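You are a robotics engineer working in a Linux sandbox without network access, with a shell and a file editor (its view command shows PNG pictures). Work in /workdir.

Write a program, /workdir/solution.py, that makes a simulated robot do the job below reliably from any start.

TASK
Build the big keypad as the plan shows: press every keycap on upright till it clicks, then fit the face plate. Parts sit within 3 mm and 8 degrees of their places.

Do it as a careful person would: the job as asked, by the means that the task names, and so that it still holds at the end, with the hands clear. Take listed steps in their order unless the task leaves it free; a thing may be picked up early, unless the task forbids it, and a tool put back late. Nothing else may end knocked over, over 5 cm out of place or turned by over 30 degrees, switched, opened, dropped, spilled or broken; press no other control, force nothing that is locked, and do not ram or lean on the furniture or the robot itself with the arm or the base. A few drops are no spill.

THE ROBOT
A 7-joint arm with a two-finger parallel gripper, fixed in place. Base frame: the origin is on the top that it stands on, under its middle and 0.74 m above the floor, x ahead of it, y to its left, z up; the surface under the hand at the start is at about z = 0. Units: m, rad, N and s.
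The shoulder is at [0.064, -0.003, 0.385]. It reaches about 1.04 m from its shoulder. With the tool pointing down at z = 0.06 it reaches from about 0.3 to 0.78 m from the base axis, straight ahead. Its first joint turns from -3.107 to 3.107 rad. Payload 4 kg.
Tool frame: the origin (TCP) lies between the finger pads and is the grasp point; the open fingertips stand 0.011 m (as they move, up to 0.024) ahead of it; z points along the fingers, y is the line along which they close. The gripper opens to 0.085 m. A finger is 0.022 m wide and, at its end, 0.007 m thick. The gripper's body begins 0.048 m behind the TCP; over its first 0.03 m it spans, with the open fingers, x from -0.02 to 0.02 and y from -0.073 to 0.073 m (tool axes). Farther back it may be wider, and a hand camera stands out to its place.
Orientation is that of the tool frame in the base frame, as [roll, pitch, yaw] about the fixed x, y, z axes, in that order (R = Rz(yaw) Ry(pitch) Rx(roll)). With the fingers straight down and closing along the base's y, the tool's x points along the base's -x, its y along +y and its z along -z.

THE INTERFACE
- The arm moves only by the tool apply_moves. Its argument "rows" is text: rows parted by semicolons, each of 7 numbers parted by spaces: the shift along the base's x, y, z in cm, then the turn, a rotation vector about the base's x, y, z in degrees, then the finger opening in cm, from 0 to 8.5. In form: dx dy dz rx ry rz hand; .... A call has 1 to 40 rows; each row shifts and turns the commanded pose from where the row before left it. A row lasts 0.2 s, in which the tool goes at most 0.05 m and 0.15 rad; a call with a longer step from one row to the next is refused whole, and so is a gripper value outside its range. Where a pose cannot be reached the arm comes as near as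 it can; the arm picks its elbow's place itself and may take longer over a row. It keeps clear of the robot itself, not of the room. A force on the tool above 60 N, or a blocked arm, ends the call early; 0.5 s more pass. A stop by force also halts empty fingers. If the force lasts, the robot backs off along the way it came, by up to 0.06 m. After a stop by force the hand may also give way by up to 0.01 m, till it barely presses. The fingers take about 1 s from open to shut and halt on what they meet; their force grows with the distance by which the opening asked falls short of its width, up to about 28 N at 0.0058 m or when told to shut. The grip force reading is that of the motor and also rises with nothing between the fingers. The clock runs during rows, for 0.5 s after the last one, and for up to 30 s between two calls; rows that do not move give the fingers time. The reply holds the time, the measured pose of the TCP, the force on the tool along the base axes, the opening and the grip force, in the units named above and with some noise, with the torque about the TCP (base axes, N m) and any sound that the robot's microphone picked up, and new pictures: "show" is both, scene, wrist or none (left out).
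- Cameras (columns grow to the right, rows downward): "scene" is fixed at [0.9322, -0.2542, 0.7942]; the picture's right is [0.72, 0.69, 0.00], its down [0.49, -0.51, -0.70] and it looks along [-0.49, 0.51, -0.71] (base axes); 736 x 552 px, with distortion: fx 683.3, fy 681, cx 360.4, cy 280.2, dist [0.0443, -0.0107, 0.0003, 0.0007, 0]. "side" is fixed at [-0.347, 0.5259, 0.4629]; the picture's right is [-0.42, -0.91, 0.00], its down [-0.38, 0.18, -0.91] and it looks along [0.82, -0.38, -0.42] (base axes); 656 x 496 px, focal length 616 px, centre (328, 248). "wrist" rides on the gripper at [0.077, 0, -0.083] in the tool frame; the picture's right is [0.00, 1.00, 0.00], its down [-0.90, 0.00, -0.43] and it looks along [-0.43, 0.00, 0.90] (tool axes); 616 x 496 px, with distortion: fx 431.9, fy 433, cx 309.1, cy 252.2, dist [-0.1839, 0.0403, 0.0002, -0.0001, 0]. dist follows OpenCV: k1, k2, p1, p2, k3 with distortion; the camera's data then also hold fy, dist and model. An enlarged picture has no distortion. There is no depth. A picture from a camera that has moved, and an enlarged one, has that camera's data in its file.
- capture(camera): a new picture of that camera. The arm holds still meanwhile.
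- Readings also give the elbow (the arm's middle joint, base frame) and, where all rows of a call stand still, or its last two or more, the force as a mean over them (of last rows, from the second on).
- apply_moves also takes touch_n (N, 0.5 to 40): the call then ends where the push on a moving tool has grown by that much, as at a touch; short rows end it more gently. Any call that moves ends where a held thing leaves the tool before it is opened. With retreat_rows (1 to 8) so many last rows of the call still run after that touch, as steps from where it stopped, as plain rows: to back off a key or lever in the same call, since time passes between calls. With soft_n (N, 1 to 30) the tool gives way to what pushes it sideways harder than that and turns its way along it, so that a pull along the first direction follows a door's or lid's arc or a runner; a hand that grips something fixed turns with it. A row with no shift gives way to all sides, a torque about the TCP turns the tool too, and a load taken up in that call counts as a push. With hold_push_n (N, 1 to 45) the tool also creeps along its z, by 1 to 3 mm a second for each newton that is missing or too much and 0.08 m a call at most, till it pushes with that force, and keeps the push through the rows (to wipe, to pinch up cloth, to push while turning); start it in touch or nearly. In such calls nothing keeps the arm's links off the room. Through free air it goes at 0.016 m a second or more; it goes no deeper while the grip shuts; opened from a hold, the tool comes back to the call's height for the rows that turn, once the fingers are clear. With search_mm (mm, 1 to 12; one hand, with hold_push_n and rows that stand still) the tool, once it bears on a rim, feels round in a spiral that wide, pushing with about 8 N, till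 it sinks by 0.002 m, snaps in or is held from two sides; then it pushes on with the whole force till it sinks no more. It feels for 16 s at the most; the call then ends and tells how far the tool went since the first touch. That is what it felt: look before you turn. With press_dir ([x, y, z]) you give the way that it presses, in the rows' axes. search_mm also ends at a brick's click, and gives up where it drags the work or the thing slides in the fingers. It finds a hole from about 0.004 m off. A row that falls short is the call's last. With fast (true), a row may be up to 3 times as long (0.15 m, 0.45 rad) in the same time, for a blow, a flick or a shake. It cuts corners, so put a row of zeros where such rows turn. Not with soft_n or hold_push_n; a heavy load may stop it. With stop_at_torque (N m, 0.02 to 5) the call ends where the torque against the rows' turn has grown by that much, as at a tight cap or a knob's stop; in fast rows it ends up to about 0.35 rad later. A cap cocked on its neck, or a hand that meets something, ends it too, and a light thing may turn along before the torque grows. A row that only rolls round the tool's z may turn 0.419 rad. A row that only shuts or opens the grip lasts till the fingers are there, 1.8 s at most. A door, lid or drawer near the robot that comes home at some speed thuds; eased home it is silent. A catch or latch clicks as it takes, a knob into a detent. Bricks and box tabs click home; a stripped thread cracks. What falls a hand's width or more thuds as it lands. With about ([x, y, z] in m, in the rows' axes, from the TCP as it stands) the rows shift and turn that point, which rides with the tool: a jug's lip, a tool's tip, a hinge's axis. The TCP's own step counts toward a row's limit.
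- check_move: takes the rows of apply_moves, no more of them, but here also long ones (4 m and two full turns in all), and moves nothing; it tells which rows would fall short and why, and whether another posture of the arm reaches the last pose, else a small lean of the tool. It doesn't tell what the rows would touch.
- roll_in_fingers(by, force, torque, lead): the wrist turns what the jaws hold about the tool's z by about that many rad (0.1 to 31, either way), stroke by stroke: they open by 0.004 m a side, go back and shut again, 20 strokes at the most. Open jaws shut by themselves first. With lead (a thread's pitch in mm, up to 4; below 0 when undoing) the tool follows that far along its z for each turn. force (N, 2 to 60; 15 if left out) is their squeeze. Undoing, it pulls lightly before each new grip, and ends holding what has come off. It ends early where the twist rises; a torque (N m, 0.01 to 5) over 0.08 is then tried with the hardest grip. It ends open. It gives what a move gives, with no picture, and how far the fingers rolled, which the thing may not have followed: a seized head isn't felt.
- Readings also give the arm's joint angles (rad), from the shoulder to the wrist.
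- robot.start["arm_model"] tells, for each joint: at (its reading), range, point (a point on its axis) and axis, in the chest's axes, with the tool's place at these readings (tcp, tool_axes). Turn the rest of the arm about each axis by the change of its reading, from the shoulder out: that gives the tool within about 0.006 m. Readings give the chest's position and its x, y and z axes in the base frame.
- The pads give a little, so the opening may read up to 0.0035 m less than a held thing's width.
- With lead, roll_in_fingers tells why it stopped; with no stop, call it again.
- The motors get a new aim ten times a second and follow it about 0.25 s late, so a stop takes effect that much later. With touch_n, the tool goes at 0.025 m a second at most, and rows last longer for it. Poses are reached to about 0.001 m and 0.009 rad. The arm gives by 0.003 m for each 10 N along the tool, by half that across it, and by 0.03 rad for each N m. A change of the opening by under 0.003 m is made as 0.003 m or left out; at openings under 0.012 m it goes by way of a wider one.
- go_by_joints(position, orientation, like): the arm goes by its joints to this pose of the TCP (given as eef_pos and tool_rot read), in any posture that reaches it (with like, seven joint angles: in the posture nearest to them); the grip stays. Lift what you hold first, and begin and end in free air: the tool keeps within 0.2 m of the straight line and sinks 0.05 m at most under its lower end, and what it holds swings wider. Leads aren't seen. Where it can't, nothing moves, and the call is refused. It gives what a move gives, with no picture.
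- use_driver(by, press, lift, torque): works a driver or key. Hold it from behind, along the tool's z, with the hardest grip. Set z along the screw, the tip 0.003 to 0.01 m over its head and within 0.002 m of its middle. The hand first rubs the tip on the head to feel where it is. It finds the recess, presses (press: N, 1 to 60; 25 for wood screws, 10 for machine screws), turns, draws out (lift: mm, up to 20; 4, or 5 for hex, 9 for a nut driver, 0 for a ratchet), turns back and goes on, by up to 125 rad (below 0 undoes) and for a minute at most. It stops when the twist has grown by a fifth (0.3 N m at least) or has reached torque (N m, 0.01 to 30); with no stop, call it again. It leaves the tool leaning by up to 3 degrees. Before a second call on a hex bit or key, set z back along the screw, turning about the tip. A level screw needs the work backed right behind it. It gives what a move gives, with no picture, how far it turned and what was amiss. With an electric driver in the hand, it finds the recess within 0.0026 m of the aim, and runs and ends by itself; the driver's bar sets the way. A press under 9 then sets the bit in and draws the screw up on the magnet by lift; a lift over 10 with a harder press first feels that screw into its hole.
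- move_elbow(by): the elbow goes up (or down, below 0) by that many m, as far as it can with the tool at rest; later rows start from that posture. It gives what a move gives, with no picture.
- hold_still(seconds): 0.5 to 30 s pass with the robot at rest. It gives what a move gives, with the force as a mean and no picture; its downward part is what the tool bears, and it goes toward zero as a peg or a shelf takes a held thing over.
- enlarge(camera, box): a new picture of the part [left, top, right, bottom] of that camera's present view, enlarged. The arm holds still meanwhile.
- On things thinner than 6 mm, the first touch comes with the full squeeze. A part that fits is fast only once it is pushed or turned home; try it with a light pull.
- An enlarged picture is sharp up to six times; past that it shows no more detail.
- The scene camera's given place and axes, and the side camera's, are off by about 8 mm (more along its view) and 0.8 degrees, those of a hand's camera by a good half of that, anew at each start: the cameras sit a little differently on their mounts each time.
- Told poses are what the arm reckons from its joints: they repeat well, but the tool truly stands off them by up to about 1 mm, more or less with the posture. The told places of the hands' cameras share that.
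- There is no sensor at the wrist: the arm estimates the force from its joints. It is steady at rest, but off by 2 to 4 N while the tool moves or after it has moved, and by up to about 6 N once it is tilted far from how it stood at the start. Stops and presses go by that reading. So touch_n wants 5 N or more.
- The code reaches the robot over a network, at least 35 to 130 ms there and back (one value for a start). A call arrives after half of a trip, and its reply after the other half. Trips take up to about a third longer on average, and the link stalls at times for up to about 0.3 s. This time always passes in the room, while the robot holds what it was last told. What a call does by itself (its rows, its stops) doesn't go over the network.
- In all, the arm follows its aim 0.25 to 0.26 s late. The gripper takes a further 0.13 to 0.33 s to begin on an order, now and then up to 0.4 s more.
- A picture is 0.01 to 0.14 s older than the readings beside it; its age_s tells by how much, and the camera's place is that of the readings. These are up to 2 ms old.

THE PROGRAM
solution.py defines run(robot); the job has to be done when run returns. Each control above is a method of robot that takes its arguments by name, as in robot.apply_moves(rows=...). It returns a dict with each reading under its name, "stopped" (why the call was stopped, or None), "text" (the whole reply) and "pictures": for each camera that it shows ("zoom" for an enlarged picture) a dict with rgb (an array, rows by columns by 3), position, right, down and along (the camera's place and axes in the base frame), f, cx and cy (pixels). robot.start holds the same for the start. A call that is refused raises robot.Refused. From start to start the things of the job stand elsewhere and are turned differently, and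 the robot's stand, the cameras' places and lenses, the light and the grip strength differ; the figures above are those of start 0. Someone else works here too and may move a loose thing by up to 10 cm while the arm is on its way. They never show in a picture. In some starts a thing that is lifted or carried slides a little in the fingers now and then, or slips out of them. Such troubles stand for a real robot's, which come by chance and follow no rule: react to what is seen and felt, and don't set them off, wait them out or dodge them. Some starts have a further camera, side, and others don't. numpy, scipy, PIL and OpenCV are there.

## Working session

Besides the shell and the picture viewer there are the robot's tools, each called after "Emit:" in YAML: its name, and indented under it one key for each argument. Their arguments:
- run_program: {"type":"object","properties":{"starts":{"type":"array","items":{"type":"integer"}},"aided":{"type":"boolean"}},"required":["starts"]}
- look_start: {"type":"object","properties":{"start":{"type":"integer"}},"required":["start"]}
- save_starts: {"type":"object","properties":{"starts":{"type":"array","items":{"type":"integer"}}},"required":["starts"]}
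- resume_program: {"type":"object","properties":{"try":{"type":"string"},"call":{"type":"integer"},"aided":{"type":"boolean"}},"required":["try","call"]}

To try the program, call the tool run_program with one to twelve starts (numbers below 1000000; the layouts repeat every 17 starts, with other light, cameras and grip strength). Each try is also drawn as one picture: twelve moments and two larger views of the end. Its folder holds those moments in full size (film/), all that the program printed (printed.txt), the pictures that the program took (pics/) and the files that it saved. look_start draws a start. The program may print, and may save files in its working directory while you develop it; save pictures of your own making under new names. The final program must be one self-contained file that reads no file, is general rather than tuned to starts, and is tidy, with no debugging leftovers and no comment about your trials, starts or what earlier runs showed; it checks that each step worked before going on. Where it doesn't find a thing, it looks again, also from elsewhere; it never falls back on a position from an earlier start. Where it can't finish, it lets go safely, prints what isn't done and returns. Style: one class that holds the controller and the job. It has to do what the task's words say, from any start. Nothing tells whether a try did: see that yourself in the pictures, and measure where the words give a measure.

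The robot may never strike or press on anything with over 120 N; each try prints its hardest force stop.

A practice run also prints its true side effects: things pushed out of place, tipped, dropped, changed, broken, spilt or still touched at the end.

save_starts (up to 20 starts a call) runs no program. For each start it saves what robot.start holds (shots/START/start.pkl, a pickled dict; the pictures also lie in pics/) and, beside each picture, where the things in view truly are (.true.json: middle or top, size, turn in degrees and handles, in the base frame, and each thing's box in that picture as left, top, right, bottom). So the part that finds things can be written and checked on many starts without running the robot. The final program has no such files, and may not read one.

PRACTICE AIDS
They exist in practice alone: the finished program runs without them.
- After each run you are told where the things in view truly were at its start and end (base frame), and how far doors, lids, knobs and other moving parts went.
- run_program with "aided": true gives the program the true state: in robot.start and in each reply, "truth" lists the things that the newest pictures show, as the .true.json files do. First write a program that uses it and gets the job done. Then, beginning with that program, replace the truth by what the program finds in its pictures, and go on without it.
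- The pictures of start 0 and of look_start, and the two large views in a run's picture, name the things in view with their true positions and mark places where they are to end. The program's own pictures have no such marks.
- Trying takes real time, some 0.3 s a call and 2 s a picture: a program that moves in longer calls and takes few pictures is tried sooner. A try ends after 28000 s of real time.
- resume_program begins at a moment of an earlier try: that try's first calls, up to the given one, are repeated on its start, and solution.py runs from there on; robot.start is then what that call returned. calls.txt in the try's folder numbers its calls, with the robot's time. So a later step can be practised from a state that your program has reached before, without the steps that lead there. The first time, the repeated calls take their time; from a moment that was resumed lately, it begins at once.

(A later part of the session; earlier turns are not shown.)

```bash
cd /workdir/dev; ls -la; wc -l part1.py part2.py debug.py; cat part1.py
```

```text
total 200308
drwxr-xr-x 2 agent agent      4096 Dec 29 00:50 .
drwxr-xr-x 9 agent agent      4096 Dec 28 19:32 ..
-rw-r--r-- 1 agent agent       669 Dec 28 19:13 a1.py
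-rw-r--r-- 1 agent agent      1475 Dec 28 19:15 a2.py
-rw-r--r-- 1 agent agent      1410 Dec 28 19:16 a3.py
-rw-r--r-- 1 agent agent      1484 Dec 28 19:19 a4.py
-rw-r--r-- 1 agent agent      3684 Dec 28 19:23 a5.py
-rw-r--r-- 1 agent agent       934 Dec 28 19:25 a6.py
-rw-r--r-- 1 agent agent      3708 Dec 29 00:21 debug.py
-rw-r--r-- 1 agent agent      1379 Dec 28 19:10 e1.py
-rw-r--r-- 1 agent agent      1768 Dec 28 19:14 e2.py
-rw-r--r-- 1 agent agent      2572 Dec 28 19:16 e3.py
-rw-r--r-- 1 agent agent       969 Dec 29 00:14 e4.py
-rw-r--r-- 1 agent agent   3710237 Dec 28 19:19 faces.pkl
-rw-r--r-- 1 agent agent  60591534 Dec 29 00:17 faces2.pkl
-rw-r--r-- 1 agent agent      3136 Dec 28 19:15 geo.py
-rw-r--r-- 1 agent agent 140484368 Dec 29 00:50 held.pkl
-rw-r--r-- 1 agent agent       748 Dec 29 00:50 heldset.py
-rw-r--r-- 1 agent agent       968 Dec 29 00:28 k1.txt
-rw-r--r-- 1 agent agent       962 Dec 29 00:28 k2.txt
-rw-r--r-- 1 agent agent      4651 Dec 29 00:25 kin.py
-rw-r--r-- 1 agent agent      2470 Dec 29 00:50 lib.py
-rw-r--r-- 1 agent agent     58036 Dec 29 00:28 main.py
-rw-r--r-- 1 agent agent       188 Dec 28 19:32 mk.sh
-rw-r--r-- 1 agent agent       764 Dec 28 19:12 mont.py
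-rw-r--r-- 1 agent agent     22221 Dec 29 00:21 part1.py
-rw-r--r-- 1 agent agent     20531 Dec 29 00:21 part1_v1.py
-rw-r--r-- 1 agent agent     35815 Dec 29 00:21 part2.py
-rw-r--r-- 1 agent agent     29511 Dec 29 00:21 part2_v1.py
-rw-r--r-- 1 agent agent      1337 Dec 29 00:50 refine.py
-rw-r--r-- 1 agent agent       543 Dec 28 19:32 t1.py
-rw-r--r-- 1 agent agent       717 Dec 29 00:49 t10.py
-rw-r--r-- 1 agent agent       590 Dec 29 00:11 t2.py
-rw-r--r-- 1 agent agent       727 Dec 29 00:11 t3.py
-rw-r--r-- 1 agent agent       475 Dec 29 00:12 t4.py
-rw-r--r-- 1 agent agent       367 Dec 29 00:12 t5.py
-rw-r--r-- 1 agent agent      1570 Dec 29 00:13 t6.py
-rw-r--r-- 1 agent agent       729 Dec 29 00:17 t7.py
-rw-r--r-- 1 agent agent       665 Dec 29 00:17 t8.py
-rw-r--r-- 1 agent agent      1012 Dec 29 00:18 t9.py
-rw-r--r-- 1 agent agent       224 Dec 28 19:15 th0.npy
-rw-r--r-- 1 agent agent      4744 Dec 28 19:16 xbase.py
  489 part1.py
  718 part2.py
   56 debug.py
 1263 total
"""Build the big keypad: press the twelve keycaps onto their stems, then fit the face plate.

Poses are 4 x 4 matrices and lengths are in metres. The board, the plate and a keycap each have
their origin in the middle of their upper face, with x to the right, y to the back (up the
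legend) and z up. The hand's attitude is told by its heading (the side on which its camera
stands) and its lean (the fingers point that far towards the heading). The arm works with its
elbow swung out to the front of the bench, to stay under the shelves.
"""
from functools import lru_cache
from itertools import accumulate, chain, product
from types import SimpleNamespace

import cv2
import numpy as np
from scipy import ndimage
from scipy.optimize import least_squares
from scipy.spatial.transform import Rotation

# The plan, back row first, and the pen strokes of the legends (tenths of a millimetre).
PLAN = (("1", "2", "3", "Cancel"), ("4", "5", "6", "Clear"), ("7", "8", "9", "Confirm"))
UNDERLINE = "-68,-102 68,-99"
LEGENDS = {
    "1": "-29,49 36,100 28,15 27,-55",
    "2": "-2,104 46,104 67,78 56,38 -46,-33 47,-51",
    "3": "-38,96 7,112 35,89 31,49 -3,39 40,16 38,-27 1,-49 -42,-29",
    "4": "-27,104 -36,62 -33,5 23,4 | 22,55 30,-54",
    "5": "38,88 -20,91 -21,36 25,32 44,-1 31,-31 -5,-47 -31,-24",
    "6": "27,80 1,46 -26,-21 -15,-46 22,-48 42,-11 30,12 -10,20",
    "7": "-26,87 31,68 12,8 7,-52 | -8,29 43,26",
    "8": "8,20 -34,73 -19,99 31,98 44,67 -40,-12 -28,-56 20,-53 43,-25 8,29",
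    "9": "45,22 -2,26 -10,69 15,95 66,94 34,-66",
    "Cancel": "-79,41 -105,39 -114,12 -101,-12 -81,-8 | -35,-5 -56,-4 -54,25 -34,26 -34,-7 | "
              "-15,-12 -14,21 6,19 9,-12 | 53,27 31,21 31,-6 53,-7 | "
              "68,-4 89,11 68,15 69,-17 89,-14 | 105,48 104,-17 118,-14",
    "Clear": "-54,52 -93,52 -109,16 -96,-17 -64,-13 | -48,59 -40,-20 -18,-10 | "
             "-18,-2 14,19 -1,33 -18,17 -7,-21 18,-11 | 61,-29 36,-25 38,8 60,10 63,-30 | "
             "92,-25 91,6 110,10",
    "Confirm": "-87,36 -110,35 -119,11 -110,-11 -88,-7 | -64,26 -72,4 -59,-8 -44,8 -56,29 | "
               "-38,-4 -38,22 -19,19 -17,-4 | 5,-2 5,37 14,40 | -1,21 11,21 | 29,30 29,-2 | "
               "49,-9 43,20 60,24 | 79,-5 80,26 99,23 99,-4 | 101,22 120,22 123,-6",
}

# The parts. Rectangles are (x, y, half width, half depth); heights on the board count from its
# green circuit board.
SEATS = {name: (0.042 * (column - 1.5), 0.022 - 0.042 * row)
         for row, names in enumerate(PLAN) for column, name in enumerate(names)}
KEY_FACE, KEY_HEIGHT, TRAY_FLOOR = (0, 0, 0.014, 0.014), 0.015, 0.004
BOARD_WOOD, BOARD_HEIGHT = (0, 0, 0.105, 0.092), 0.0285
CIRCUIT, CIRCUIT_THICKNESS = (0, -0.02, 0.083, 0.062), 0.0016
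DOWELS = list(product((-0.093, 0.093), (-0.08, 0.08)))
STEM_TOP, SEATED_TOP, POST_TOP, DOWEL_TOP = 0.0135, 0.0215, 0.009, 0.0285
PLATE, PLATE_THICKNESS = (0, 0, 0.104, 0.09), 0.005
WINDOWS = [(x, y, 0.01525, 0.01525) for x, y in SEATS.values()]
DISPLAY, DISPLAY_HEIGHT = (0, 0.0625, 0.045, 0.013), 0.022

# The hand: boxes (least and greatest corner, tool axes) of one finger, from its pad outwards,
# and of what lies behind the fingers.
FINGERTIP, PAD_HALF_WIDTH = 0.0235, 0.011
FINGER_BOXES = (((-0.011, 0, 0.012), (0.011, 0.007, FINGERTIP)), ((-0.012, 0, -0.015), (0.012, 0.013, 0.012)))
BODY_BOXES = (((-0.02, 0, -0.08), (0.02, 0.062, -0.015)), ((-0.04, 0, -0.2), (0.04, 0.045, -0.08)),
              ((0.04, 0, -0.11), (0.1, 0.025, -0.068)))
WIDE_OPEN, KEY_OPENING, SEAT_OPENING, DISPLAY_OPENING = 0.085, 0.038, 0.034, 0.042

# The shelves overhang the bench from this far behind the board's middle, this high above it.
SHELF_FRONT, SHELF_HEIGHT, ARM_ROOM = 0.05, 0.65, 0.09

CARRY_HEIGHT = DOWEL_TOP + 0.012  # of a carried thing's underside, above the circuit board
TOUCH, FIRM_TOUCH, PUSHES = 6, 11, (28, 37, 45)
ALL_AXES, LEVEL_AXES, FLAT_AXES = [0, 1, 2, 3, 4, 5], [0, 1, 2, 5], [0, 1, 5]

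# Where to look for the parts, in the board's frame: beside it first, then all around.
LOOKOUTS = ((-0.26, 0), (0.28, 0), (0.42, -0.06), (0.02, -0.1), (0.25, -0.2), (-0.2, -0.12),
            (-0.36, 0.08), (0.4, 0.08), (-0.12, 0.06), (0.12, 0.06), (0.05, -0.28))


# ---------------------------------------------------------------- poses

def shift(x=0.0, y=0.0, z=0.0):
    pose = np.eye(4)
    pose[:3, 3] = x, y, z
    return pose


def turn(x=0.0, y=0.0, z=0.0):
    """The pose of a rotation vector."""
    pose = np.eye(4)
    pose[:3, :3] = cv2.Rodrigues(np.array([x, y, z], float))[0]
    return pose


def nudge(pose, amounts, axes=ALL_AXES):
    """The pose, shifted along and turned about some of its own axes (0-2 shift, 3-5 turn)."""
    twist = np.zeros(6)
    twist[axes] = amounts
    return pose @ shift(*twist[:3]) @ turn(*twist[3:])


def apply(pose, points):
    return np.asarray(points, float) @ pose[:3, :3].T + pose[:3, 3]


def inverse(pose):
    return np.linalg.inv(pose)


def wrap(angle):
    return (angle + np.pi) % (2 * np.pi) - np.pi


def yaw_of(pose):
    return np.arctan2(pose[1, 0], pose[0, 0])


def tilt_of(pose):
    return np.arccos(np.clip(pose[2, 2], -1, 1))


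def levelled(pose, height=None):
    x, y, z = pose[:3, 3]
    return shift(x, y, z if height is None else height) @ turn(z=yaw_of(pose))


def difference(start, end):
    """The shift and the rotation vector, in the base's axes, that lead from start to end."""
    return end[:3, 3] - start[:3, 3], Rotation.from_matrix(end[:3, :3] @ start[:3, :3].T).as_rotvec()


def steps(poses, length, angle):
    """The poses with more put between them, so that no step is longer or turns more than given."""
    path = [poses[0]]
    for start, end in zip(poses, poses[1:]):
        move, rotation = difference(start, end)
        count = 1 + int(max(np.linalg.norm(move) / length, np.linalg.norm(rotation) / angle))
        for part in np.arange(1, count + 1) / count:
            path.append(shift(*(start[:3, 3] + part * move)) @ turn(*(part * rotation))
                        @ shift(*-start[:3, 3]) @ start)
    return path


def close_to(pose, other, distance, angle):
    step, rotation = difference(pose, other)
    return np.linalg.norm(step) <= distance and np.linalg.norm(rotation) <= angle


def apart(pose, other):
    """The distance between two poses, seen from above."""
    return np.linalg.norm(pose[:2, 3] - other[:2, 3])


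# ---------------------------------------------------------------- pictures

def make_view(picture, mount=None):
    """A picture with its camera; mount corrects the camera's told pose."""
    told = shift(*picture["position"])
    axes = np.column_stack([picture["right"], picture["down"], picture["along"]])
    told[:3, :3] = Rotation.from_matrix(axes).as_matrix()
    matrix = np.array([[picture["f"], 0, picture["cx"]],
                       [0, picture.get("fy", picture["f"]), picture["cy"]], [0, 0, 1]])
    rgb = np.asarray(picture["rgb"], np.float32)
    return SimpleNamespace(blurred={0: rgb}, size=np.array(rgb.shape[1::-1]), matrix=matrix,
                           dist=np.array(picture.get("dist", np.zeros(5)), float), told=told,
                           camera=told if mount is None else told @ mount)


def project(view, points):
    """The pixels of points; far outside the picture for those that the lens can't see."""
    x, y, depth = np.moveaxis(apply(inverse(view.camera), points), -1, 0)
    x, y = x / np.maximum(depth, 1e-6), y / np.maximum(depth, 1e-6)
    k1, k2, p1, p2, k3 = view.dist
    r2 = x * x + y * y
    radial = 1 + r2 * (k1 + r2 * (k2 + r2 * k3))
    u = x * radial + 2 * p1 * x * y + p2 * (r2 + 2 * x * x)
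    v = y * radial + p1 * (r2 + 2 * y * y) + 2 * p2 * x * y
    pixels = np.stack([u, v], -1) * np.diag(view.matrix)[:2] + view.matrix[:2, 2]
    return np.where((r2 < 2.0)[..., None], pixels, -1e4)


def in_picture(view, pixels, margin=1):
    return np.all((pixels >= margin) & (pixels <= view.size - 1 - margin), axis=-1)


def sample(view, points, step):
    """The colours at a 2-D array of points that lie step apart, and which of them are seen."""
    distance = np.linalg.norm(points.reshape(-1, 3).mean(0) - view.camera[:3, 3])
    pixels_per_step = view.matrix[0, 0] * step / distance
    blur = np.round(0.8 * pixels_per_step) / 2 if pixels_per_step > 1.3 else 0
    if blur not in view.blurred:
        view.blurred[blur] = cv2.GaussianBlur(view.blurred[0], (0, 0), blur)
    pixels = project(view, points).astype(np.float32)
    colours = cv2.remap(view.blurred[blur], pixels, None, cv2.INTER_LINEAR, borderMode=cv2.BORDER_REPLICATE)
    return colours, in_picture(view, pixels)


def grid(half, step):
    """A square of points in the plane z = 0, in rows of equal y."""
    line = step * np.arange(-round(half / step), round(half / step) + 1)
    x, y = np.meshgrid(line, line)
    return np.stack([x, y, np.zeros_like(x)], -1)


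def inside(points, rectangle):
    return np.all(np.abs(points[..., :2] - rectangle[:2]) <= rectangle[2:], axis=-1)


def meet_plane(eye, directions, height=0.0):
    return eye + directions * ((height - eye[2]) / directions[..., 2])[..., None]


def greenness(rgb):
    return rgb[..., 1] - rgb[..., 0]


def blueness(rgb):
    return rgb[..., 2] - rgb[..., 0]


def brightness(rgb):
    return rgb[..., :2].max(-1)


def standardised(values):
    values = values - values.mean(-1, keepdims=True)
    return values / (np.linalg.norm(values, axis=-1, keepdims=True) + 1e-6)


# ---------------------------------------------------------------- outlines

def outline(rectangle, spacing, corner, hole=False):
    """Rows of a point on a rectangle's edge and the direction that leads off the material."""
    x, y, half_x, half_y = rectangle
    sign = -1 if hole else 1
    rows = []
    for side in (-1, 1):
        rows += [(x + along, y + side * half_y, 0, 0, side * sign, 0)
                 for along in np.linspace(corner - half_x, half_x - corner, int(2 * half_x / spacing))]
        rows += [(x + side * half_x, y + along, 0, side * sign, 0, 0)
                 for along in np.linspace(corner - half_y, half_y - corner, int(2 * half_y / spacing))]
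    return np.array(rows)


def trace_edges(view, pose, edges, quality, reach):
    """Find, within reach of each edge point, where the quality of the colour falls off most."""
    points, normals = edges[:, :3], edges[:, 3:]
    step = max(reach / 12, 0.00006)
    offsets = step * np.arange(-18, 19)
    across = points[:, None] + normals[:, None] * offsets[:, None]
    along = np.cross(normals, (0, 0, 1))[:, None] * 0.0004
    colours, seen = sample(view, apply(pose, np.vstack([across - along, across, across + along])), step)
    profile = quality(colours).reshape(3, len(points), -1).mean(0)
    fall = -ndimage.gaussian_filter1d(profile, 2.0, order=1, axis=1)
    rows, best = np.arange(len(points)), 6 + fall[:, 6:-6].argmax(1)
    before, peak, after = (fall[rows, best + k] for k in (-1, 0, 1))
    offset = offsets[best] + step * np.clip((before - after) / (2 * (before - 2 * peak + after) - 1e-9), -1, 1)
    good = seen.reshape(3, len(points), -1).all((0, 2)) & (peak >= np.maximum(before, after))
    good &= peak > max(0.2 * np.percentile(peak, 80), 0.3)
    found = apply(inverse(view.camera) @ pose, points + normals * offset[:, None])
    return SimpleNamespace(edges=edges[good], sights=found[good])


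def edge_errors(trace, camera, pose):
    """How far the traced edges lie from where a thing at this pose has them."""
    relative = inverse(pose) @ camera
    found = meet_plane(relative[:3, 3], trace.sights @ relative[:3, :3].T, trace.edges[:, 2])
    return np.sum((found - trace.edges[:, :3]) * trace.edges[:, 3:], axis=1)


def robust_fit(errors, count):
    """The parameters, from zero on, that make most of the errors small beside 1."""
    return least_squares(errors, np.zeros(count), loss="cauchy", x_scale=0.001, max_nfev=25).x


def fit_outline(view, pose, edges, quality, axes, reaches):
    """Refine a pose by its edges; also gives the edge points that bear it out."""
    for reach in reaches:
        trace = trace_edges(view, pose, edges, quality, reach)
        if len(trace.edges) < 12:
            return pose, edges[:0]

        def errors(amounts):
            misses = edge_errors(trace, view.camera, nudge(pose, amounts, axes))
            return np.r_[misses / (reach / 6), amounts / 0.02]

        pose = nudge(pose, robust_fit(errors, len(axes)), axes)
    return pose, trace.edges[np.abs(edge_errors(trace, view.camera, pose)) < 0.0005]


def match_pattern(view, centre, half, quality, pattern):
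    """The level pose, within half of the centre, at which a pattern of colour fits best."""
    step = 0.003
    points = apply(shift(*centre), grid(half + 0.14, step))
    colours, seen = sample(view, points, step)
    image = np.where(seen, quality(colours) / (colours.mean(-1) + 20), 0).astype(np.float32)
    image = np.where(seen, image - np.median(image[seen]), 0) if seen.any() else image
    patch = grid(0.14, step)
    best_score, best_pose = -np.inf, None
    for yaw in np.radians(np.arange(0, 360, 4)):
        template = pattern(apply(turn(z=-yaw), patch)).astype(np.float32)
        scores = cv2.matchTemplate(image, template - template.mean(), cv2.TM_CCORR)
        _, score, _, (column, row) = cv2.minMaxLoc(scores)
        if score > best_score:
            middle = points[row + len(patch) // 2, column + len(patch) // 2]
            best_score, best_pose = score, shift(*middle) @ turn(z=yaw)
    return best_pose


# ---------------------------------------------------------------- the board and the plate

def board_pattern(points, seated=()):
    """How green the board is, with some keycaps on it."""
    green = inside(points, CIRCUIT)
    for name in seated:
        green &= ~inside(points - (*SEATS[name], 0), KEY_FACE)
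    return np.where(green, 1.0, np.where(inside(points, BOARD_WOOD), -1.0, 0.0))


def circuit_edges(view, board):
    """The outline of the circuit board: its lower edge where the camera sees its side."""
    edges = outline(CIRCUIT, 0.004, 0.008)
    eye = (inverse(board) @ view.camera)[:3, 3]
    edges[np.sum((eye - edges[:, :3]) * edges[:, 3:], axis=1) > 0, 2] = -CIRCUIT_THICKNESS
    return edges


def fit_board(view, board, reaches, axes):
    """Refine the board's pose; None unless enough of its long and short edges bear it out."""
    board, confirmed = fit_outline(view, board, circuit_edges(view, board), greenness, axes, reaches)
    counts = np.abs(confirmed[:, 3:5]).sum(0)
    return board if counts.min() >= 8 and counts.sum() >= 30 else None


def see_board(view, centre, half, seated=()):
    """The pose of the board, if the picture shows it within half of the centre."""
    board = match_pattern(view, centre, half, greenness, lambda points: board_pattern(points, seated))
    return fit_board(view, board, (0.008, 0.005, 0.003, 0.0015), LEVEL_AXES)


def plate_pattern(points):
    cut_out = np.any([inside(points, rectangle) for rectangle in WINDOWS + [DISPLAY]], axis=0)
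    return inside(points, PLATE) & ~cut_out


def fit_plate(view, plate, least_share):
    """Refine the plate's pose; None unless a share of its edges bears it out."""
    edges = np.vstack([outline(PLATE, 0.005, 0.006)]
                      + [outline(window, 0.006, 0.004, hole=True) for window in WINDOWS])
    plate, confirmed = fit_outline(view, plate, edges, blueness, ALL_AXES, (0.005, 0.004, 0.0025, 0.0012))
    return plate if len(confirmed) > least_share * len(edges) else None


def see_plate(view, centre, half):
    """The pose of the face plate, if the picture shows it within half of the centre."""
    return fit_plate(view, match_pattern(view, centre, half, blueness, plate_pattern), 0.45)


# ---------------------------------------------------------------- the keycaps

@lru_cache(maxsize=None)
def legend_image(name, blur):
    """A legend's ink in pixels of a tenth of a millimetre, 160 of them to each side of the middle."""
    image = np.zeros((321, 321), np.uint8)
    for strokes, width in ((LEGENDS[name], 19 if name.isdigit() else 7), (UNDERLINE, 11)):
        for stroke in strokes.split("|"):
            corners = np.array([pair.split(",") for pair in stroke.split()], np.int32)
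            cv2.polylines(image, [corners + 160], False, 255, width)
    return cv2.GaussianBlur(image.astype(np.float32), (0, 0), blur * 1e4)


def read_image(image, points, step):
    """The values at points of an image that was taken on a grid."""
    middle = len(image) // 2
    return ndimage.map_coordinates(image, [points[..., 1] / step + middle, points[..., 0] / step + middle],
                                   order=1, mode="nearest")


def ink_image(colours, step, blur):
    """How much darker than their surroundings thin lines are; shadows leave it alone."""
    light = cv2.GaussianBlur(brightness(colours), (0, 0), 0.6)
    size = 2 * round(0.003 / step) + 1
    paper = cv2.morphologyEx(light, cv2.MORPH_CLOSE, cv2.getStructuringElement(cv2.MORPH_ELLIPSE, (size, size)))
    return cv2.GaussianBlur((paper - light) / (paper + 10), (0, 0), blur / step)


def card_coloured(colours):
    """Where a picture is tan, orange, yellow or leaf green."""
    red, green, blue = np.moveaxis(colours + 1, -1, 0)
    return (blue < 0.85 * brightness(colours)) & (blue < 0.9 * red) & (green > 0.3 * red)


def face_points(step):
    points = grid(0.0135, step).reshape(-1, 3)
    return points[np.linalg.norm(points, axis=1) <= 0.0132]


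@lru_cache(maxsize=None)
def legend_bank(step):
    """Yaws all the way round, and the ink on a face for each legend at each of them."""
    yaws = np.radians(np.arange(0, 360, 10))
    inks = [read_image(legend_image(name, 0.001), apply(turn(z=-yaw), face_points(step)), 1e-4)
            for name, yaw in product(LEGENDS, yaws)]
    return yaws, standardised(np.array(inks, np.float32))


def fit_key(view, name, pose, axes, edge_reach=None):
    """Refine a keycap's pose by its legend, and by its edges if asked.

    Also gives the likeness: by how much the legend matches better than a wrong one might.
    Edges over a side that faces the camera are left out, as the layers of card there mimic them.
    """
    step, blur = 0.0005, 0.0005
    ink = ink_image(sample(view, apply(pose, grid(0.022, step)), step)[0], step, blur)
    eye = (inverse(pose) @ view.camera)[:3, 3]
    pixel = np.linalg.norm(eye) / view.matrix[0, 0]
    points = face_points(0.0007)
    legend = standardised(read_image(legend_image(name, round(np.hypot(0.0006, 0.7 * pixel), 4)), points, 1e-4))
    edges = outline(KEY_FACE, 0.0015, 0.003)
    edges = edges[np.sum((eye - edges[:, :3]) * edges[:, 3:], axis=1) < 0.05 * eye[2]]
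    trace = edge_reach and trace_edges(view, pose, edges, brightness, edge_reach)

    def mismatch(amounts):
        sights = apply(nudge(np.eye(4), amounts, axes), points) - eye
        return standardised(read_image(ink, meet_plane(eye, sights), step)) - legend

    def errors(amounts):
        misses = edge_errors(trace, view.camera, nudge(pose, amounts, axes)) if trace else np.zeros(0)
        return np.r_[mismatch(amounts) * 20, misses / 0.00015, amounts / np.array([0.02] * 3 + [0.3] * 3)[axes]]

    amounts = robust_fit(errors, len(axes))
    return nudge(pose, amounts, axes), (0.11 if name.isdigit() else 0.2) - np.sum(mismatch(amounts) ** 2) / 2


def outline_share(view, pose, tolerance):
    """The share of a keycap's outline along which its bright face is seen to end."""
    edges = outline(KEY_FACE, 0.002, 0.003)
    trace = trace_edges(view, pose, edges, brightness, 0.004)
    return np.sum(np.abs(edge_errors(trace, view.camera, pose)) < tolerance) / len(edges)


def see_keys(view, plane, half):
    """The keycaps whose faces lie about in a plane, within half of its origin, likeliest first."""
    step = 0.00125
    points = grid(half + 0.015, step)
    colours, seen = sample(view, apply(plane, points), step)
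    ink = ink_image(colours, step, 0.0006)
    card = cv2.blur(card_coloured(colours).astype(np.float32), (17, 17))
    whole = ndimage.minimum_filter(seen, 23, mode="constant")
    rows, columns = np.nonzero(whole & (card > 0.75) & (cv2.blur(ink, (15, 15)) > 0.025))
    yaws, bank = legend_bank(step)
    across, up = np.rint(face_points(step)[:, :2] / step).astype(int).T

    def likeness(row, column):
        return standardised(ink[row[..., None] + up, column[..., None] + across]) @ bank.T

    scores = np.zeros_like(ink)
    for first in range(0, len(rows), 4000):
        chunk = rows[first:first + 4000], columns[first:first + 4000]
        scores[chunk] = likeness(*chunk).max(1)
    keys = []
    for row, column in np.argwhere((scores > 0.55) & (scores == ndimage.maximum_filter(scores, 9))):
        table = likeness(row, column).reshape(len(LEGENDS), len(yaws))
        for index in np.argsort(-table.max(1))[:3]:
            name = list(LEGENDS)[index]
            pose = plane @ shift(*points[row, column]) @ turn(z=yaws[table[index].argmax()])
            if outline_share(view, pose, 0.002) > 0.4:
                pose, score = fit_key(view, name, pose, LEVEL_AXES)
                if score > 0 and outline_share(view, pose, 0.001) > 0.45:
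                    keys.append(SimpleNamespace(name=name, pose=pose, score=score))
    return distinct(keys)


def distinct(keys):
    """Of readings that share a name or a place, the likeliest."""
    kept = []
    for key in sorted(keys, key=lambda key: -key.score):
        if all(key.name != other.name and apart(key.pose, other.pose) > 0.018 for other in kept):
            kept.append(key)
    return kept


def measure_key(view, name, expected, axes):
    """The exact pose of a keycap that a close picture shows near the expected one, or None."""
    for pitch in (0, 0.3, -0.3, 0.6, -0.6):
        for axis in [axis for axis in axes if axis in (3, 4)] or [3]:
            keys = [key for key in see_keys(view, nudge(expected, [pitch], [axis]), 0.016) if key.name == name]
            if keys:
                pose = fit_key(view, name, keys[0].pose, axes)[0]
                pose = fit_key(view, name, pose, axes, edge_reach=0.001)[0]
                return fit_key(view, name, pose, axes, edge_reach=0.0005)[0]
    return None
```

```bash
cd /workdir/dev; sed -n 1,420p part2.py
```

```text
# ---------------------------------------------------------------- the arm

def arm_model(start):
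    """The joints and the tool at some joint angles, in the base frame."""
    model, chest = start["arm_model"], shift(*start["chest position"])
    chest[:3, :3] = np.transpose(start["chest axes"])
    tool = shift(*model["tcp"])
    tool[:3, :3] = np.transpose(model["tool_axes"])
    return SimpleNamespace(joints=np.array(model["at"]), limits=np.array(model["range"]), tool=chest @ tool,
                           points=apply(chest, model["point"]), axes=np.array(model["axis"]) @ chest[:3, :3].T)


def posture_at(arm, joints):
    """Where the tool, the shoulder, the elbow and the wrist are, and how the joints move the tool."""
    links = np.tile(np.eye(4), (len(joints), 1, 1))
    links[:, :3, :3] = Rotation.from_rotvec(arm.axes * (joints - arm.joints)[:, None]).as_matrix()
    links[:, :3, 3] = arm.points - np.einsum("nij,nj->ni", links[:, :3, :3], arm.points)
    frames = np.array(list(accumulate(links, np.matmul)))
    points = np.einsum("nij,nj->ni", frames[:, :3, :3], arm.points) + frames[:, :3, 3]
    axes = np.einsum("nij,nj->ni", frames[:, :3, :3], arm.axes)
    tool = frames[-1] @ arm.tool
    line = (points[5] - points[1]) / np.linalg.norm(points[5] - points[1])
    return SimpleNamespace(joints=joints, tool=tool, shoulder=points[1], elbow=points[3], wrist=points[5],
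                           line=line, jacobian=np.vstack([np.cross(axes, tool[:3, 3] - points).T, axes.T]))


def swivel_of(posture):
    """How far the elbow is turned to the right, round the line from the shoulder to the wrist."""
    right, upper_arm = np.cross(posture.line, (0, 0, 1)), posture.elbow - posture.shoulder
    return np.arctan2(upper_arm @ right, upper_arm @ np.cross(right, posture.line))


def follow(arm, posture, poses, swivel=0.0):
    """The postures in which the arm passes poses: it moves its joints as little as it can.

    With swivel, the elbow also turns by that much at each pose.
    """
    for pose in poses:
        free = np.linalg.svd(posture.jacobian)[2][-1] if swivel else np.zeros(len(posture.joints))
        extra = swivel and free * swivel / (posture.line @ posture.jacobian[3:, :3] @ free[:3])
        for change in (extra, 0.0):
            change += np.linalg.pinv(posture.jacobian) @ np.concatenate(difference(posture.tool, pose))
            posture = posture_at(arm, posture.joints + np.clip(change, -0.6, 0.6))
        yield posture


def swing_elbow(arm, posture, angle):
    """The postures through which the elbow swings by an angle while the tool is at rest."""
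    count = int(np.ceil(abs(angle) / 0.1))
    return [posture, *follow(arm, posture, [posture.tool] * count, angle / max(count, 1))]


# ---------------------------------------------------------------- the hand

def attitude(heading, lean, roll=0.0):
    return turn(z=heading) @ turn(y=-lean) @ turn(x=np.pi + roll)


def angles_of(tool):
    heading, pitch, roll = Rotation.from_matrix((tool @ turn(x=np.pi))[:3, :3]).as_euler("ZYX")
    return heading, -pitch, roll


def pinch(heading, lean, depth):
    """The tool's pose, in a face's frame, that centres the pads on its sides, depth below it."""
    tool = attitude(heading, lean)
    across, along = np.meshgrid(np.linspace(-PAD_HALF_WIDTH, PAD_HALF_WIDTH, 23),
                                np.linspace(FINGERTIP - 0.037, FINGERTIP, 38))
    pad = apply(tool, np.stack([across, np.zeros_like(across), along], -1)).reshape(-1, 3)
    drop = -depth - pad[:, 2].min()
    x, y, _ = pad[pad[:, 2] + drop <= 0].mean(0)
    return shift(-x, -y, drop) @ tool


def way_out(grasp):
    """Two poses from a grasp on: straight up past the neighbours, then back along the fingers."""
    raised = shift(z=0.018) @ grasp
    return [raised, raised @ shift(z=-0.045)]


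def fingertip_height(tool):
    return apply(tool, [(side * PAD_HALF_WIDTH, 0, FINGERTIP) for side in (-1, 1)])[:, 2].min()


def clearance(tool, opening, obstacles):
    """The least distance of the hand from some points; below zero where they are inside it."""
    points = apply(inverse(tool), obstacles)
    points[:, 1] = np.abs(points[:, 1])
    boxes = np.concatenate([np.array(FINGER_BOXES) + (0, opening / 2, 0), BODY_BOXES])
    boxes[len(FINGER_BOXES):, 0, 1] = -boxes[len(FINGER_BOXES):, 1, 1]
    outside = np.maximum(boxes[:, :1] - points, points - boxes[:, 1:])
    return (np.linalg.norm(np.maximum(outside, 0), axis=-1) + np.minimum(outside.max(-1), 0)).min()


def walls(pose, rectangle, bottom, top):
    """Points on the sides of a block."""
    rim = outline(rectangle, 0.003, 0)[:, :3]
    return apply(pose, np.vstack([rim + (0, 0, z) for z in np.arange(top, bottom, -0.004)]))


class KeypadBuilder:
    """Drives the arm, and builds the keypad with it."""

    def __init__(self, robot):
        self.robot = robot
        self.clicked = False
        self.note(robot.start)
        self.opening = WIDE_OPEN
        self.arm = arm_model(robot.start)
        joints = np.vstack([self.arm.points, self.arm.tool[:3, 3]])
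        self.shoulder = np.r_[joints[0, :2], joints[1, 2]]
        self.upper_arm, self.forearm, self.hand_length = np.linalg.norm(np.diff(joints[1::2], axis=0), axis=1)
        self.lens = make_view(robot.start["pictures"]["wrist"])
        self.camera_on_tool = inverse(self.tool) @ self.lens.told
        self.mount = np.eye(4)  # corrects the told pose of the hand's camera
        self.bench = None  # the board's pose as first seen, which tells where the shelves are
        self.board = None
        self.plate = None
        self.keys = {}  # the loose keycaps whose places are known
        self.last_seen = None  # where a keycap went missing
        self.seated = set()
        self.failed_grasps = []

    # ------------------------------------------------------------ moving

    def note(self, reply):
        """Take in the readings of a reply; tells whether the call ran to its end."""
        self.reading = reply
        self.tool = shift(*reply["eef_pos"])
        self.tool[:3, :3] = Rotation.from_euler("xyz", reply["tool_rot"]).as_matrix()
        self.clicked |= any(word in str(reply.get("heard")) for word in ("snap", "click"))
        return not reply.get("stopped")

    def rows(self, path):
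        numbers = [[*(100 * move), *np.degrees(rotation), 100 * self.opening]
                   for move, rotation in map(difference, path, path[1:])]
        return ";".join(" ".join(f"{number:.4f}" for number in row) for row in numbers)

    def move(self, poses, step=0.047, **options):
        """Go straight from pose to pose; tells whether the arm got through unstopped."""
        path = steps([self.tool, *poses], step, 0.145)
        return all(self.note(self.robot.apply_moves(rows=self.rows(path[first:first + 41]), **options))
                   for first in range(0, len(path) - 1, 40))

    def lift(self, height):
        return self.move([shift(z=height) @ self.tool], step=0.015)

    def settle(self, target):
        """Take out what the arm is left short of a pose; tells whether it is about there."""
        for _ in range(2):
            if close_to(self.tool, target, 0.001, 0.012) or not self.move([target, target]):
                break
        return close_to(self.tool, target, 0.003, 0.03)

    def set_opening(self, opening):
        self.opening = opening
        self.move([self.tool])

    def holding(self):
        return self.opening == 0 and self.reading["gripper_width"] > 0.003

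    def holds(self, width):
        return self.holding() and width - 0.004 < self.reading["gripper_width"] < width + 0.002

    def push_down(self, force, **options):
        """Press straight down with a force for a moment."""
        self.note(self.robot.apply_moves(rows=self.rows([self.tool] * 6), hold_push_n=force,
                                         press_dir=[0, 0, -1], **options))

    def azimuth(self, point):
        return np.arctan2(point[1] - self.shoulder[1], point[0] - self.shoulder[0])

    def wrist_of(self, tool):
        return apply(tool, (0, 0, -self.hand_length))

    def twist_of(self, tool):
        """About how far the last joint is from the middle of its range."""
        return wrap(angles_of(tool)[0] - self.azimuth(self.wrist_of(tool)) - 0.5 * self.elbow_side())

    def reachable(self, tool):
        """Whether the wrist is neither too near the shoulder nor too far from it."""
        span = np.linalg.norm(self.wrist_of(tool) - self.shoulder)
        return 0.265 < span < self.upper_arm + self.forearm - 0.012

    def elbow_side(self):
        """1 if the front of the bench lies to the right of the arm, else -1."""
        return np.sign(np.cross(self.bench[:3, 3] - self.shoulder, self.bench[:3, 1])[2])

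    def posture(self):
        return posture_at(self.arm, np.array(self.reading["joint angles"]))

    def room(self, posture):
        """The margins of a posture: elbow swung out, over the table, off the shelves and the stops."""
        _, y, z = apply(inverse(self.bench), np.linspace(posture.elbow, posture.wrist, 9)).T
        shelves = np.hypot(np.maximum(SHELF_FRONT - y, 0), np.maximum(SHELF_HEIGHT - z, 0)).min()
        stops = np.minimum(posture.joints - self.arm.limits[:, 0], self.arm.limits[:, 1] - posture.joints)
        return np.r_[self.elbow_side() * swivel_of(posture) - 0.35, z[0] - 0.22, shelves - ARM_ROOM, stops - 0.04]

    def route(self, end, height, long_way, timing):
        """Poses that swing round the shoulder to the end, no lower than height on the way.

        The hand turns the short or the long way round, within the part of the way that timing names.
        """
        def polar(tool):
            heading, lean, roll = angles_of(tool)
            x, y, z = tool[:3, 3]
            azimuth = self.azimuth((x, y))
            radius = np.linalg.norm((x, y) - self.shoulder[:2])
            return np.array([azimuth, radius, max(z, height), heading - azimuth, lean, roll])

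        if apart(self.tool, end) < 0.01 and close_to(self.tool, end, 0.1, 0.15):
            return [end]
        first = polar(self.tool)
        change = wrap(polar(end) - first)
        change[3] -= long_way * 2 * np.pi * np.sign(change[3])
        count = 2 + int(max(apart(self.tool, end) / 0.038, np.abs(change[3:]).max() / 0.27))
        poses = []
        for part in np.linspace(0, 1, min(count, 24)):
            parts = np.repeat([part, np.interp(part, timing, (0, 1))], 3)
            azimuth, radius, z, twist, lean, roll = first + change * parts
            x, y = self.shoulder[:2] + radius * np.array([np.cos(azimuth), np.sin(azimuth)])
            poses.append(shift(x, y, z) @ attitude(azimuth + twist, lean, roll))
        return poses + [end]

    def plan_travel(self, end, height, then):
        """By how much the elbow has to rise first, and the routes on which the arm then has room."""
        posture = self.posture()
        least = np.minimum(self.room(posture), 0) - 0.002
        swings = (0, 0.3, -0.3, 0.6, -0.6, 0.9, -0.9, 1.2)
        if self.elbow_side() * swivel_of(posture) < 0.25:
            swings, least[0] = [0], -np.inf
        for long_way in (False, True):
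            routes = [self.route(end, height, long_way, timing) for timing in ((0, 1), (0.5, 1), (0, 0.5))]
            paths = [steps([self.tool, *poses, *then], 0.06, 0.3) for poses in routes]
            for swing in swings:
                swung = swing_elbow(self.arm, posture, self.elbow_side() * swing)
                roomy = [poses for poses, path in zip(routes, paths) if all(map(self.reachable, path[1:]))
                         and all(np.all(self.room(passed) >= least)
                                 for passed in chain(swung, follow(self.arm, swung[-1], path)))]
                if roomy:
                    return swung[-1].elbow[2] - posture.elbow[2], roomy
        return 0, []

    def travel(self, end, height=0.1, then=()):
        """Bring the tool over the things on the table to a pose, if it can go on from there as told."""
        for _ in range(4):
            rise, routes = self.plan_travel(end, height, then)
            if not rise:
                for poses in routes:
                    if "would fall short" not in self.robot.check_move(rows=self.rows([self.tool, *poses, *then])):
                        return self.move(poses + [end])
                break
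            if not self.note(self.robot.move_elbow(by=float(rise))):
                break
        return False

    def take_up_stance(self):
        """Go to free air before the board, and swing the elbow out to the front of the bench."""
        point = apply(self.bench, (0, -0.17, 0.22))
        if not self.travel(shift(*point) @ attitude(self.azimuth(point), 0), 0.15):
            return
        posture = self.posture()
        if self.elbow_side() * swivel_of(posture) < 0.5:
            like = swing_elbow(self.arm, posture, 0.7 * self.elbow_side() - swivel_of(posture))[-1].joints
            self.note(self.robot.go_by_joints(position=self.reading["eef_pos"],
                                              orientation=self.reading["tool_rot"], like=like.tolist()))

    # ------------------------------------------------------------ looking

    def picture(self):
        return make_view(self.robot.capture(camera="wrist")["pictures"]["wrist"], self.mount)

    def close_up(self, pose, half):
        """An enlarged picture of what lies within half of a pose."""
        self.lens.camera = self.tool @ self.camera_on_tool @ self.mount
        pixels = project(self.lens, apply(pose, grid(half, half).reshape(-1, 3)))
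        corners = np.clip([pixels.min(0), pixels.max(0)], 0, self.lens.size).astype(int)
        if np.any(corners[1] - corners[0] < 40):
            return self.picture()
        reply = self.robot.enlarge(camera="wrist", box=corners.ravel().tolist())
        return make_view(reply["pictures"]["zoom"], self.mount)

    def aim(self, point, distance, twist, lean):
        """The tool's pose at which the hand's camera has a point in the middle of its picture."""
        tool = attitude(self.azimuth(point) + twist, lean)
        return shift(*(point - apply(tool @ self.camera_on_tool, (0, 0, distance)))) @ tool

    def look_at(self, point, distance, twist=0.0, lean=0.44):
        """A picture of a point, from as near to the wished attitude as the arm can get, or None."""
        changes = sorted(product(np.arange(-1.2, 1.3, 0.4), np.arange(-0.6, 0.5, 0.15)),
                         key=lambda change: 0.4 * abs(change[0]) + abs(change[1]))
        poses = [self.aim(np.asarray(point), distance, twist + more_twist, lean + more_lean)
                 for more_twist, more_lean in changes]
        if not self.holding():
            self.opening = WIDE_OPEN
        if any(map(self.travel, list(filter(self.reachable, poses))[:5])):
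            return self.picture()
        self.take_up_stance()
        return None

    def board_guesses(self):
        """Poses at which the fixed cameras see something like the board, then some beside those."""
        for camera in ("scene", "side"):
            if camera in self.robot.start["pictures"]:
                view = make_view(self.robot.capture(camera=camera)["pictures"][camera])
                yield match_pattern(view, (*self.shoulder[:2], BOARD_HEIGHT), 0.7, greenness, board_pattern)
        for angle in (0.5, -1.0, -0.5):
            yield shift(*self.shoulder) @ turn(z=angle) @ shift(*-self.shoulder) @ self.bench

    def find_board(self):
        """Find the board, and learn from it how the hand's camera sits."""
        for self.bench in self.board_guesses():
            self.take_up_stance()
            view = self.look_at(self.bench[:3, 3], 0.3)
            board = view and see_board(view, self.bench[:3, 3], 0.2)
            if board is not None:
                if not close_to(board, self.bench, 0.15, 0.6):
                    self.bench = board
                if self.calibrate(board):
                    return True
        return False

    def calibrate(self, board):
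        """Fit the board's pose and the camera's mount to views from all round; tells whether they agree."""
        middle = apply(board, (*CIRCUIT[:2], 0))
        views, boards = [], []
        for twist, lean in ((0, 0.5), (0, -0.2), (-1.5, 0.15), (0, 0.15), (1.5, 0.15)):
            view = self.look_at(middle, 0.22, twist, lean)
            seen = view and see_board(view, board[:3, 3], 0.06)
            if seen is not None:
                views.append(view)
                boards.append(seen)
        if len(views) < 3:
            return False
        traces = [trace_edges(view, seen, circuit_edges(view, seen), greenness, 0.0015)
                  for view, seen in zip(views, boards)]

        def errors(amounts):
            mount, pose = nudge(self.mount, amounts[:6]), nudge(boards[0], amounts[6:], LEVEL_AXES)
            return np.concatenate([edge_errors(trace, view.told @ mount, pose)
                                   for view, trace in zip(views, traces)])

        amounts = least_squares(errors, np.zeros(10), loss="soft_l1", f_scale=0.0004, x_scale=0.001).x
        if np.median(np.abs(errors(amounts))) > 0.0006:
            return False
        self.mount, self.board = nudge(self.mount, amounts[:6]), nudge(boards[0], amounts[6:], LEVEL_AXES)
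        return True

    def track_board(self, view):
        """Correct the board's pose by a picture; tells whether the board is seen about where it was."""
        board = fit_board(view, self.board, (0.005, 0.003, 0.0015), FLAT_AXES)
        if board is not None:
            self.board = board
        return board is not None

    def find_board_again(self):
        """Look at the whole board from above and note where it is now; tells whether it was seen."""
        for distance, twist in ((0.26, 0.0), (0.34, 0.8), (0.34, -0.8)):
            view = self.look_at(apply(self.board, (*CIRCUIT[:2], 0)), distance, twist)
            if view and self.track_board(view):
                return True
            board = view and see_board(view, self.board[:3, 3], 0.16, self.seated)
            if board is not None:
                self.board = levelled(board, self.board[2, 3])
                return self.track_board(view)
        return False

    def table_height(self):
        return self.board[2, 3] - BOARD_HEIGHT

    def seat(self, name):
        return self.board @ shift(*SEATS[name], SEATED_TOP)

    def note_keys(self, keys):
        """Add readings to the stock of loose keycaps, unless better ones gainsay them."""
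        known = [key for key in self.keys.values() if all(key.name != new.name for new in keys)
                 or any(key.name == new.name and apart(key.pose, new.pose) < 0.005 for new in keys)]
        self.keys = {key.name: key for key in distinct(known + keys) if key.name not in self.seated}

    def take_stock(self, view):
        """Note the loose keycaps and the plate that a picture shows."""
        lying = self.table_height() + TRAY_FLOOR
        centre = meet_plane(view.camera[:3, 3], view.camera[:3, 2], lying + KEY_HEIGHT)
        keys = see_keys(view, shift(*centre), 0.34)
        if apart(self.board, shift(*centre)) < 0.2:
            keys += see_keys(view, self.board @ shift(z=SEATED_TOP), 0.11)
        self.note_keys(distinct(keys))
        if self.plate is None:
            self.plate = see_plate(view, (*centre[:2], lying + PLATE_THICKNESS), 0.2)

    def survey(self, found, first=None):
        """Look from one place after another, beginning at first, till found() is true."""
        places = [apply(self.board, (x, y, 0)) for x, y in LOOKOUTS]
        if first is not None:
            places = sorted(places + [first[:3, 3]], key=lambda place: apart(shift(*place), first))
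        for twist, (x, y, _) in product((0.0, 1.0), places):
            if found():
                break
            view = self.look_at((x, y, self.table_height() + KEY_HEIGHT), 0.3, twist)
            if view:
                self.take_stock(view)
        return found()

    # ------------------------------------------------------------ grasping

    def board_obstacles(self):
        points = [walls(self.board, BOARD_WOOD, -BOARD_HEIGHT, 0)]
        for x, y in DOWELS:
            points += [walls(self.board, (x, y, 0.008, 0.008), 0, POST_TOP),
                       walls(self.board, (x, y, 0.003, 0.003), POST_TOP, DOWEL_TOP)]
        return np.vstack(points)

    def obstacles(self, name=None):
        """Points on all that is known to stand on the table, but for the named part."""
        faces = [key.pose for key in self.keys.values() if key.name != name] + list(map(self.seat, self.seated))
        points = [self.board_obstacles()] + [walls(face, KEY_FACE, -KEY_HEIGHT, 0) for face in faces]
        if self.plate is not None and name != "plate":
            points += [walls(self.plate, PLATE, -PLATE_THICKNESS, 0), walls(self.plate, DISPLAY, 0, DISPLAY_HEIGHT)]
        return np.vstack(points)
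```

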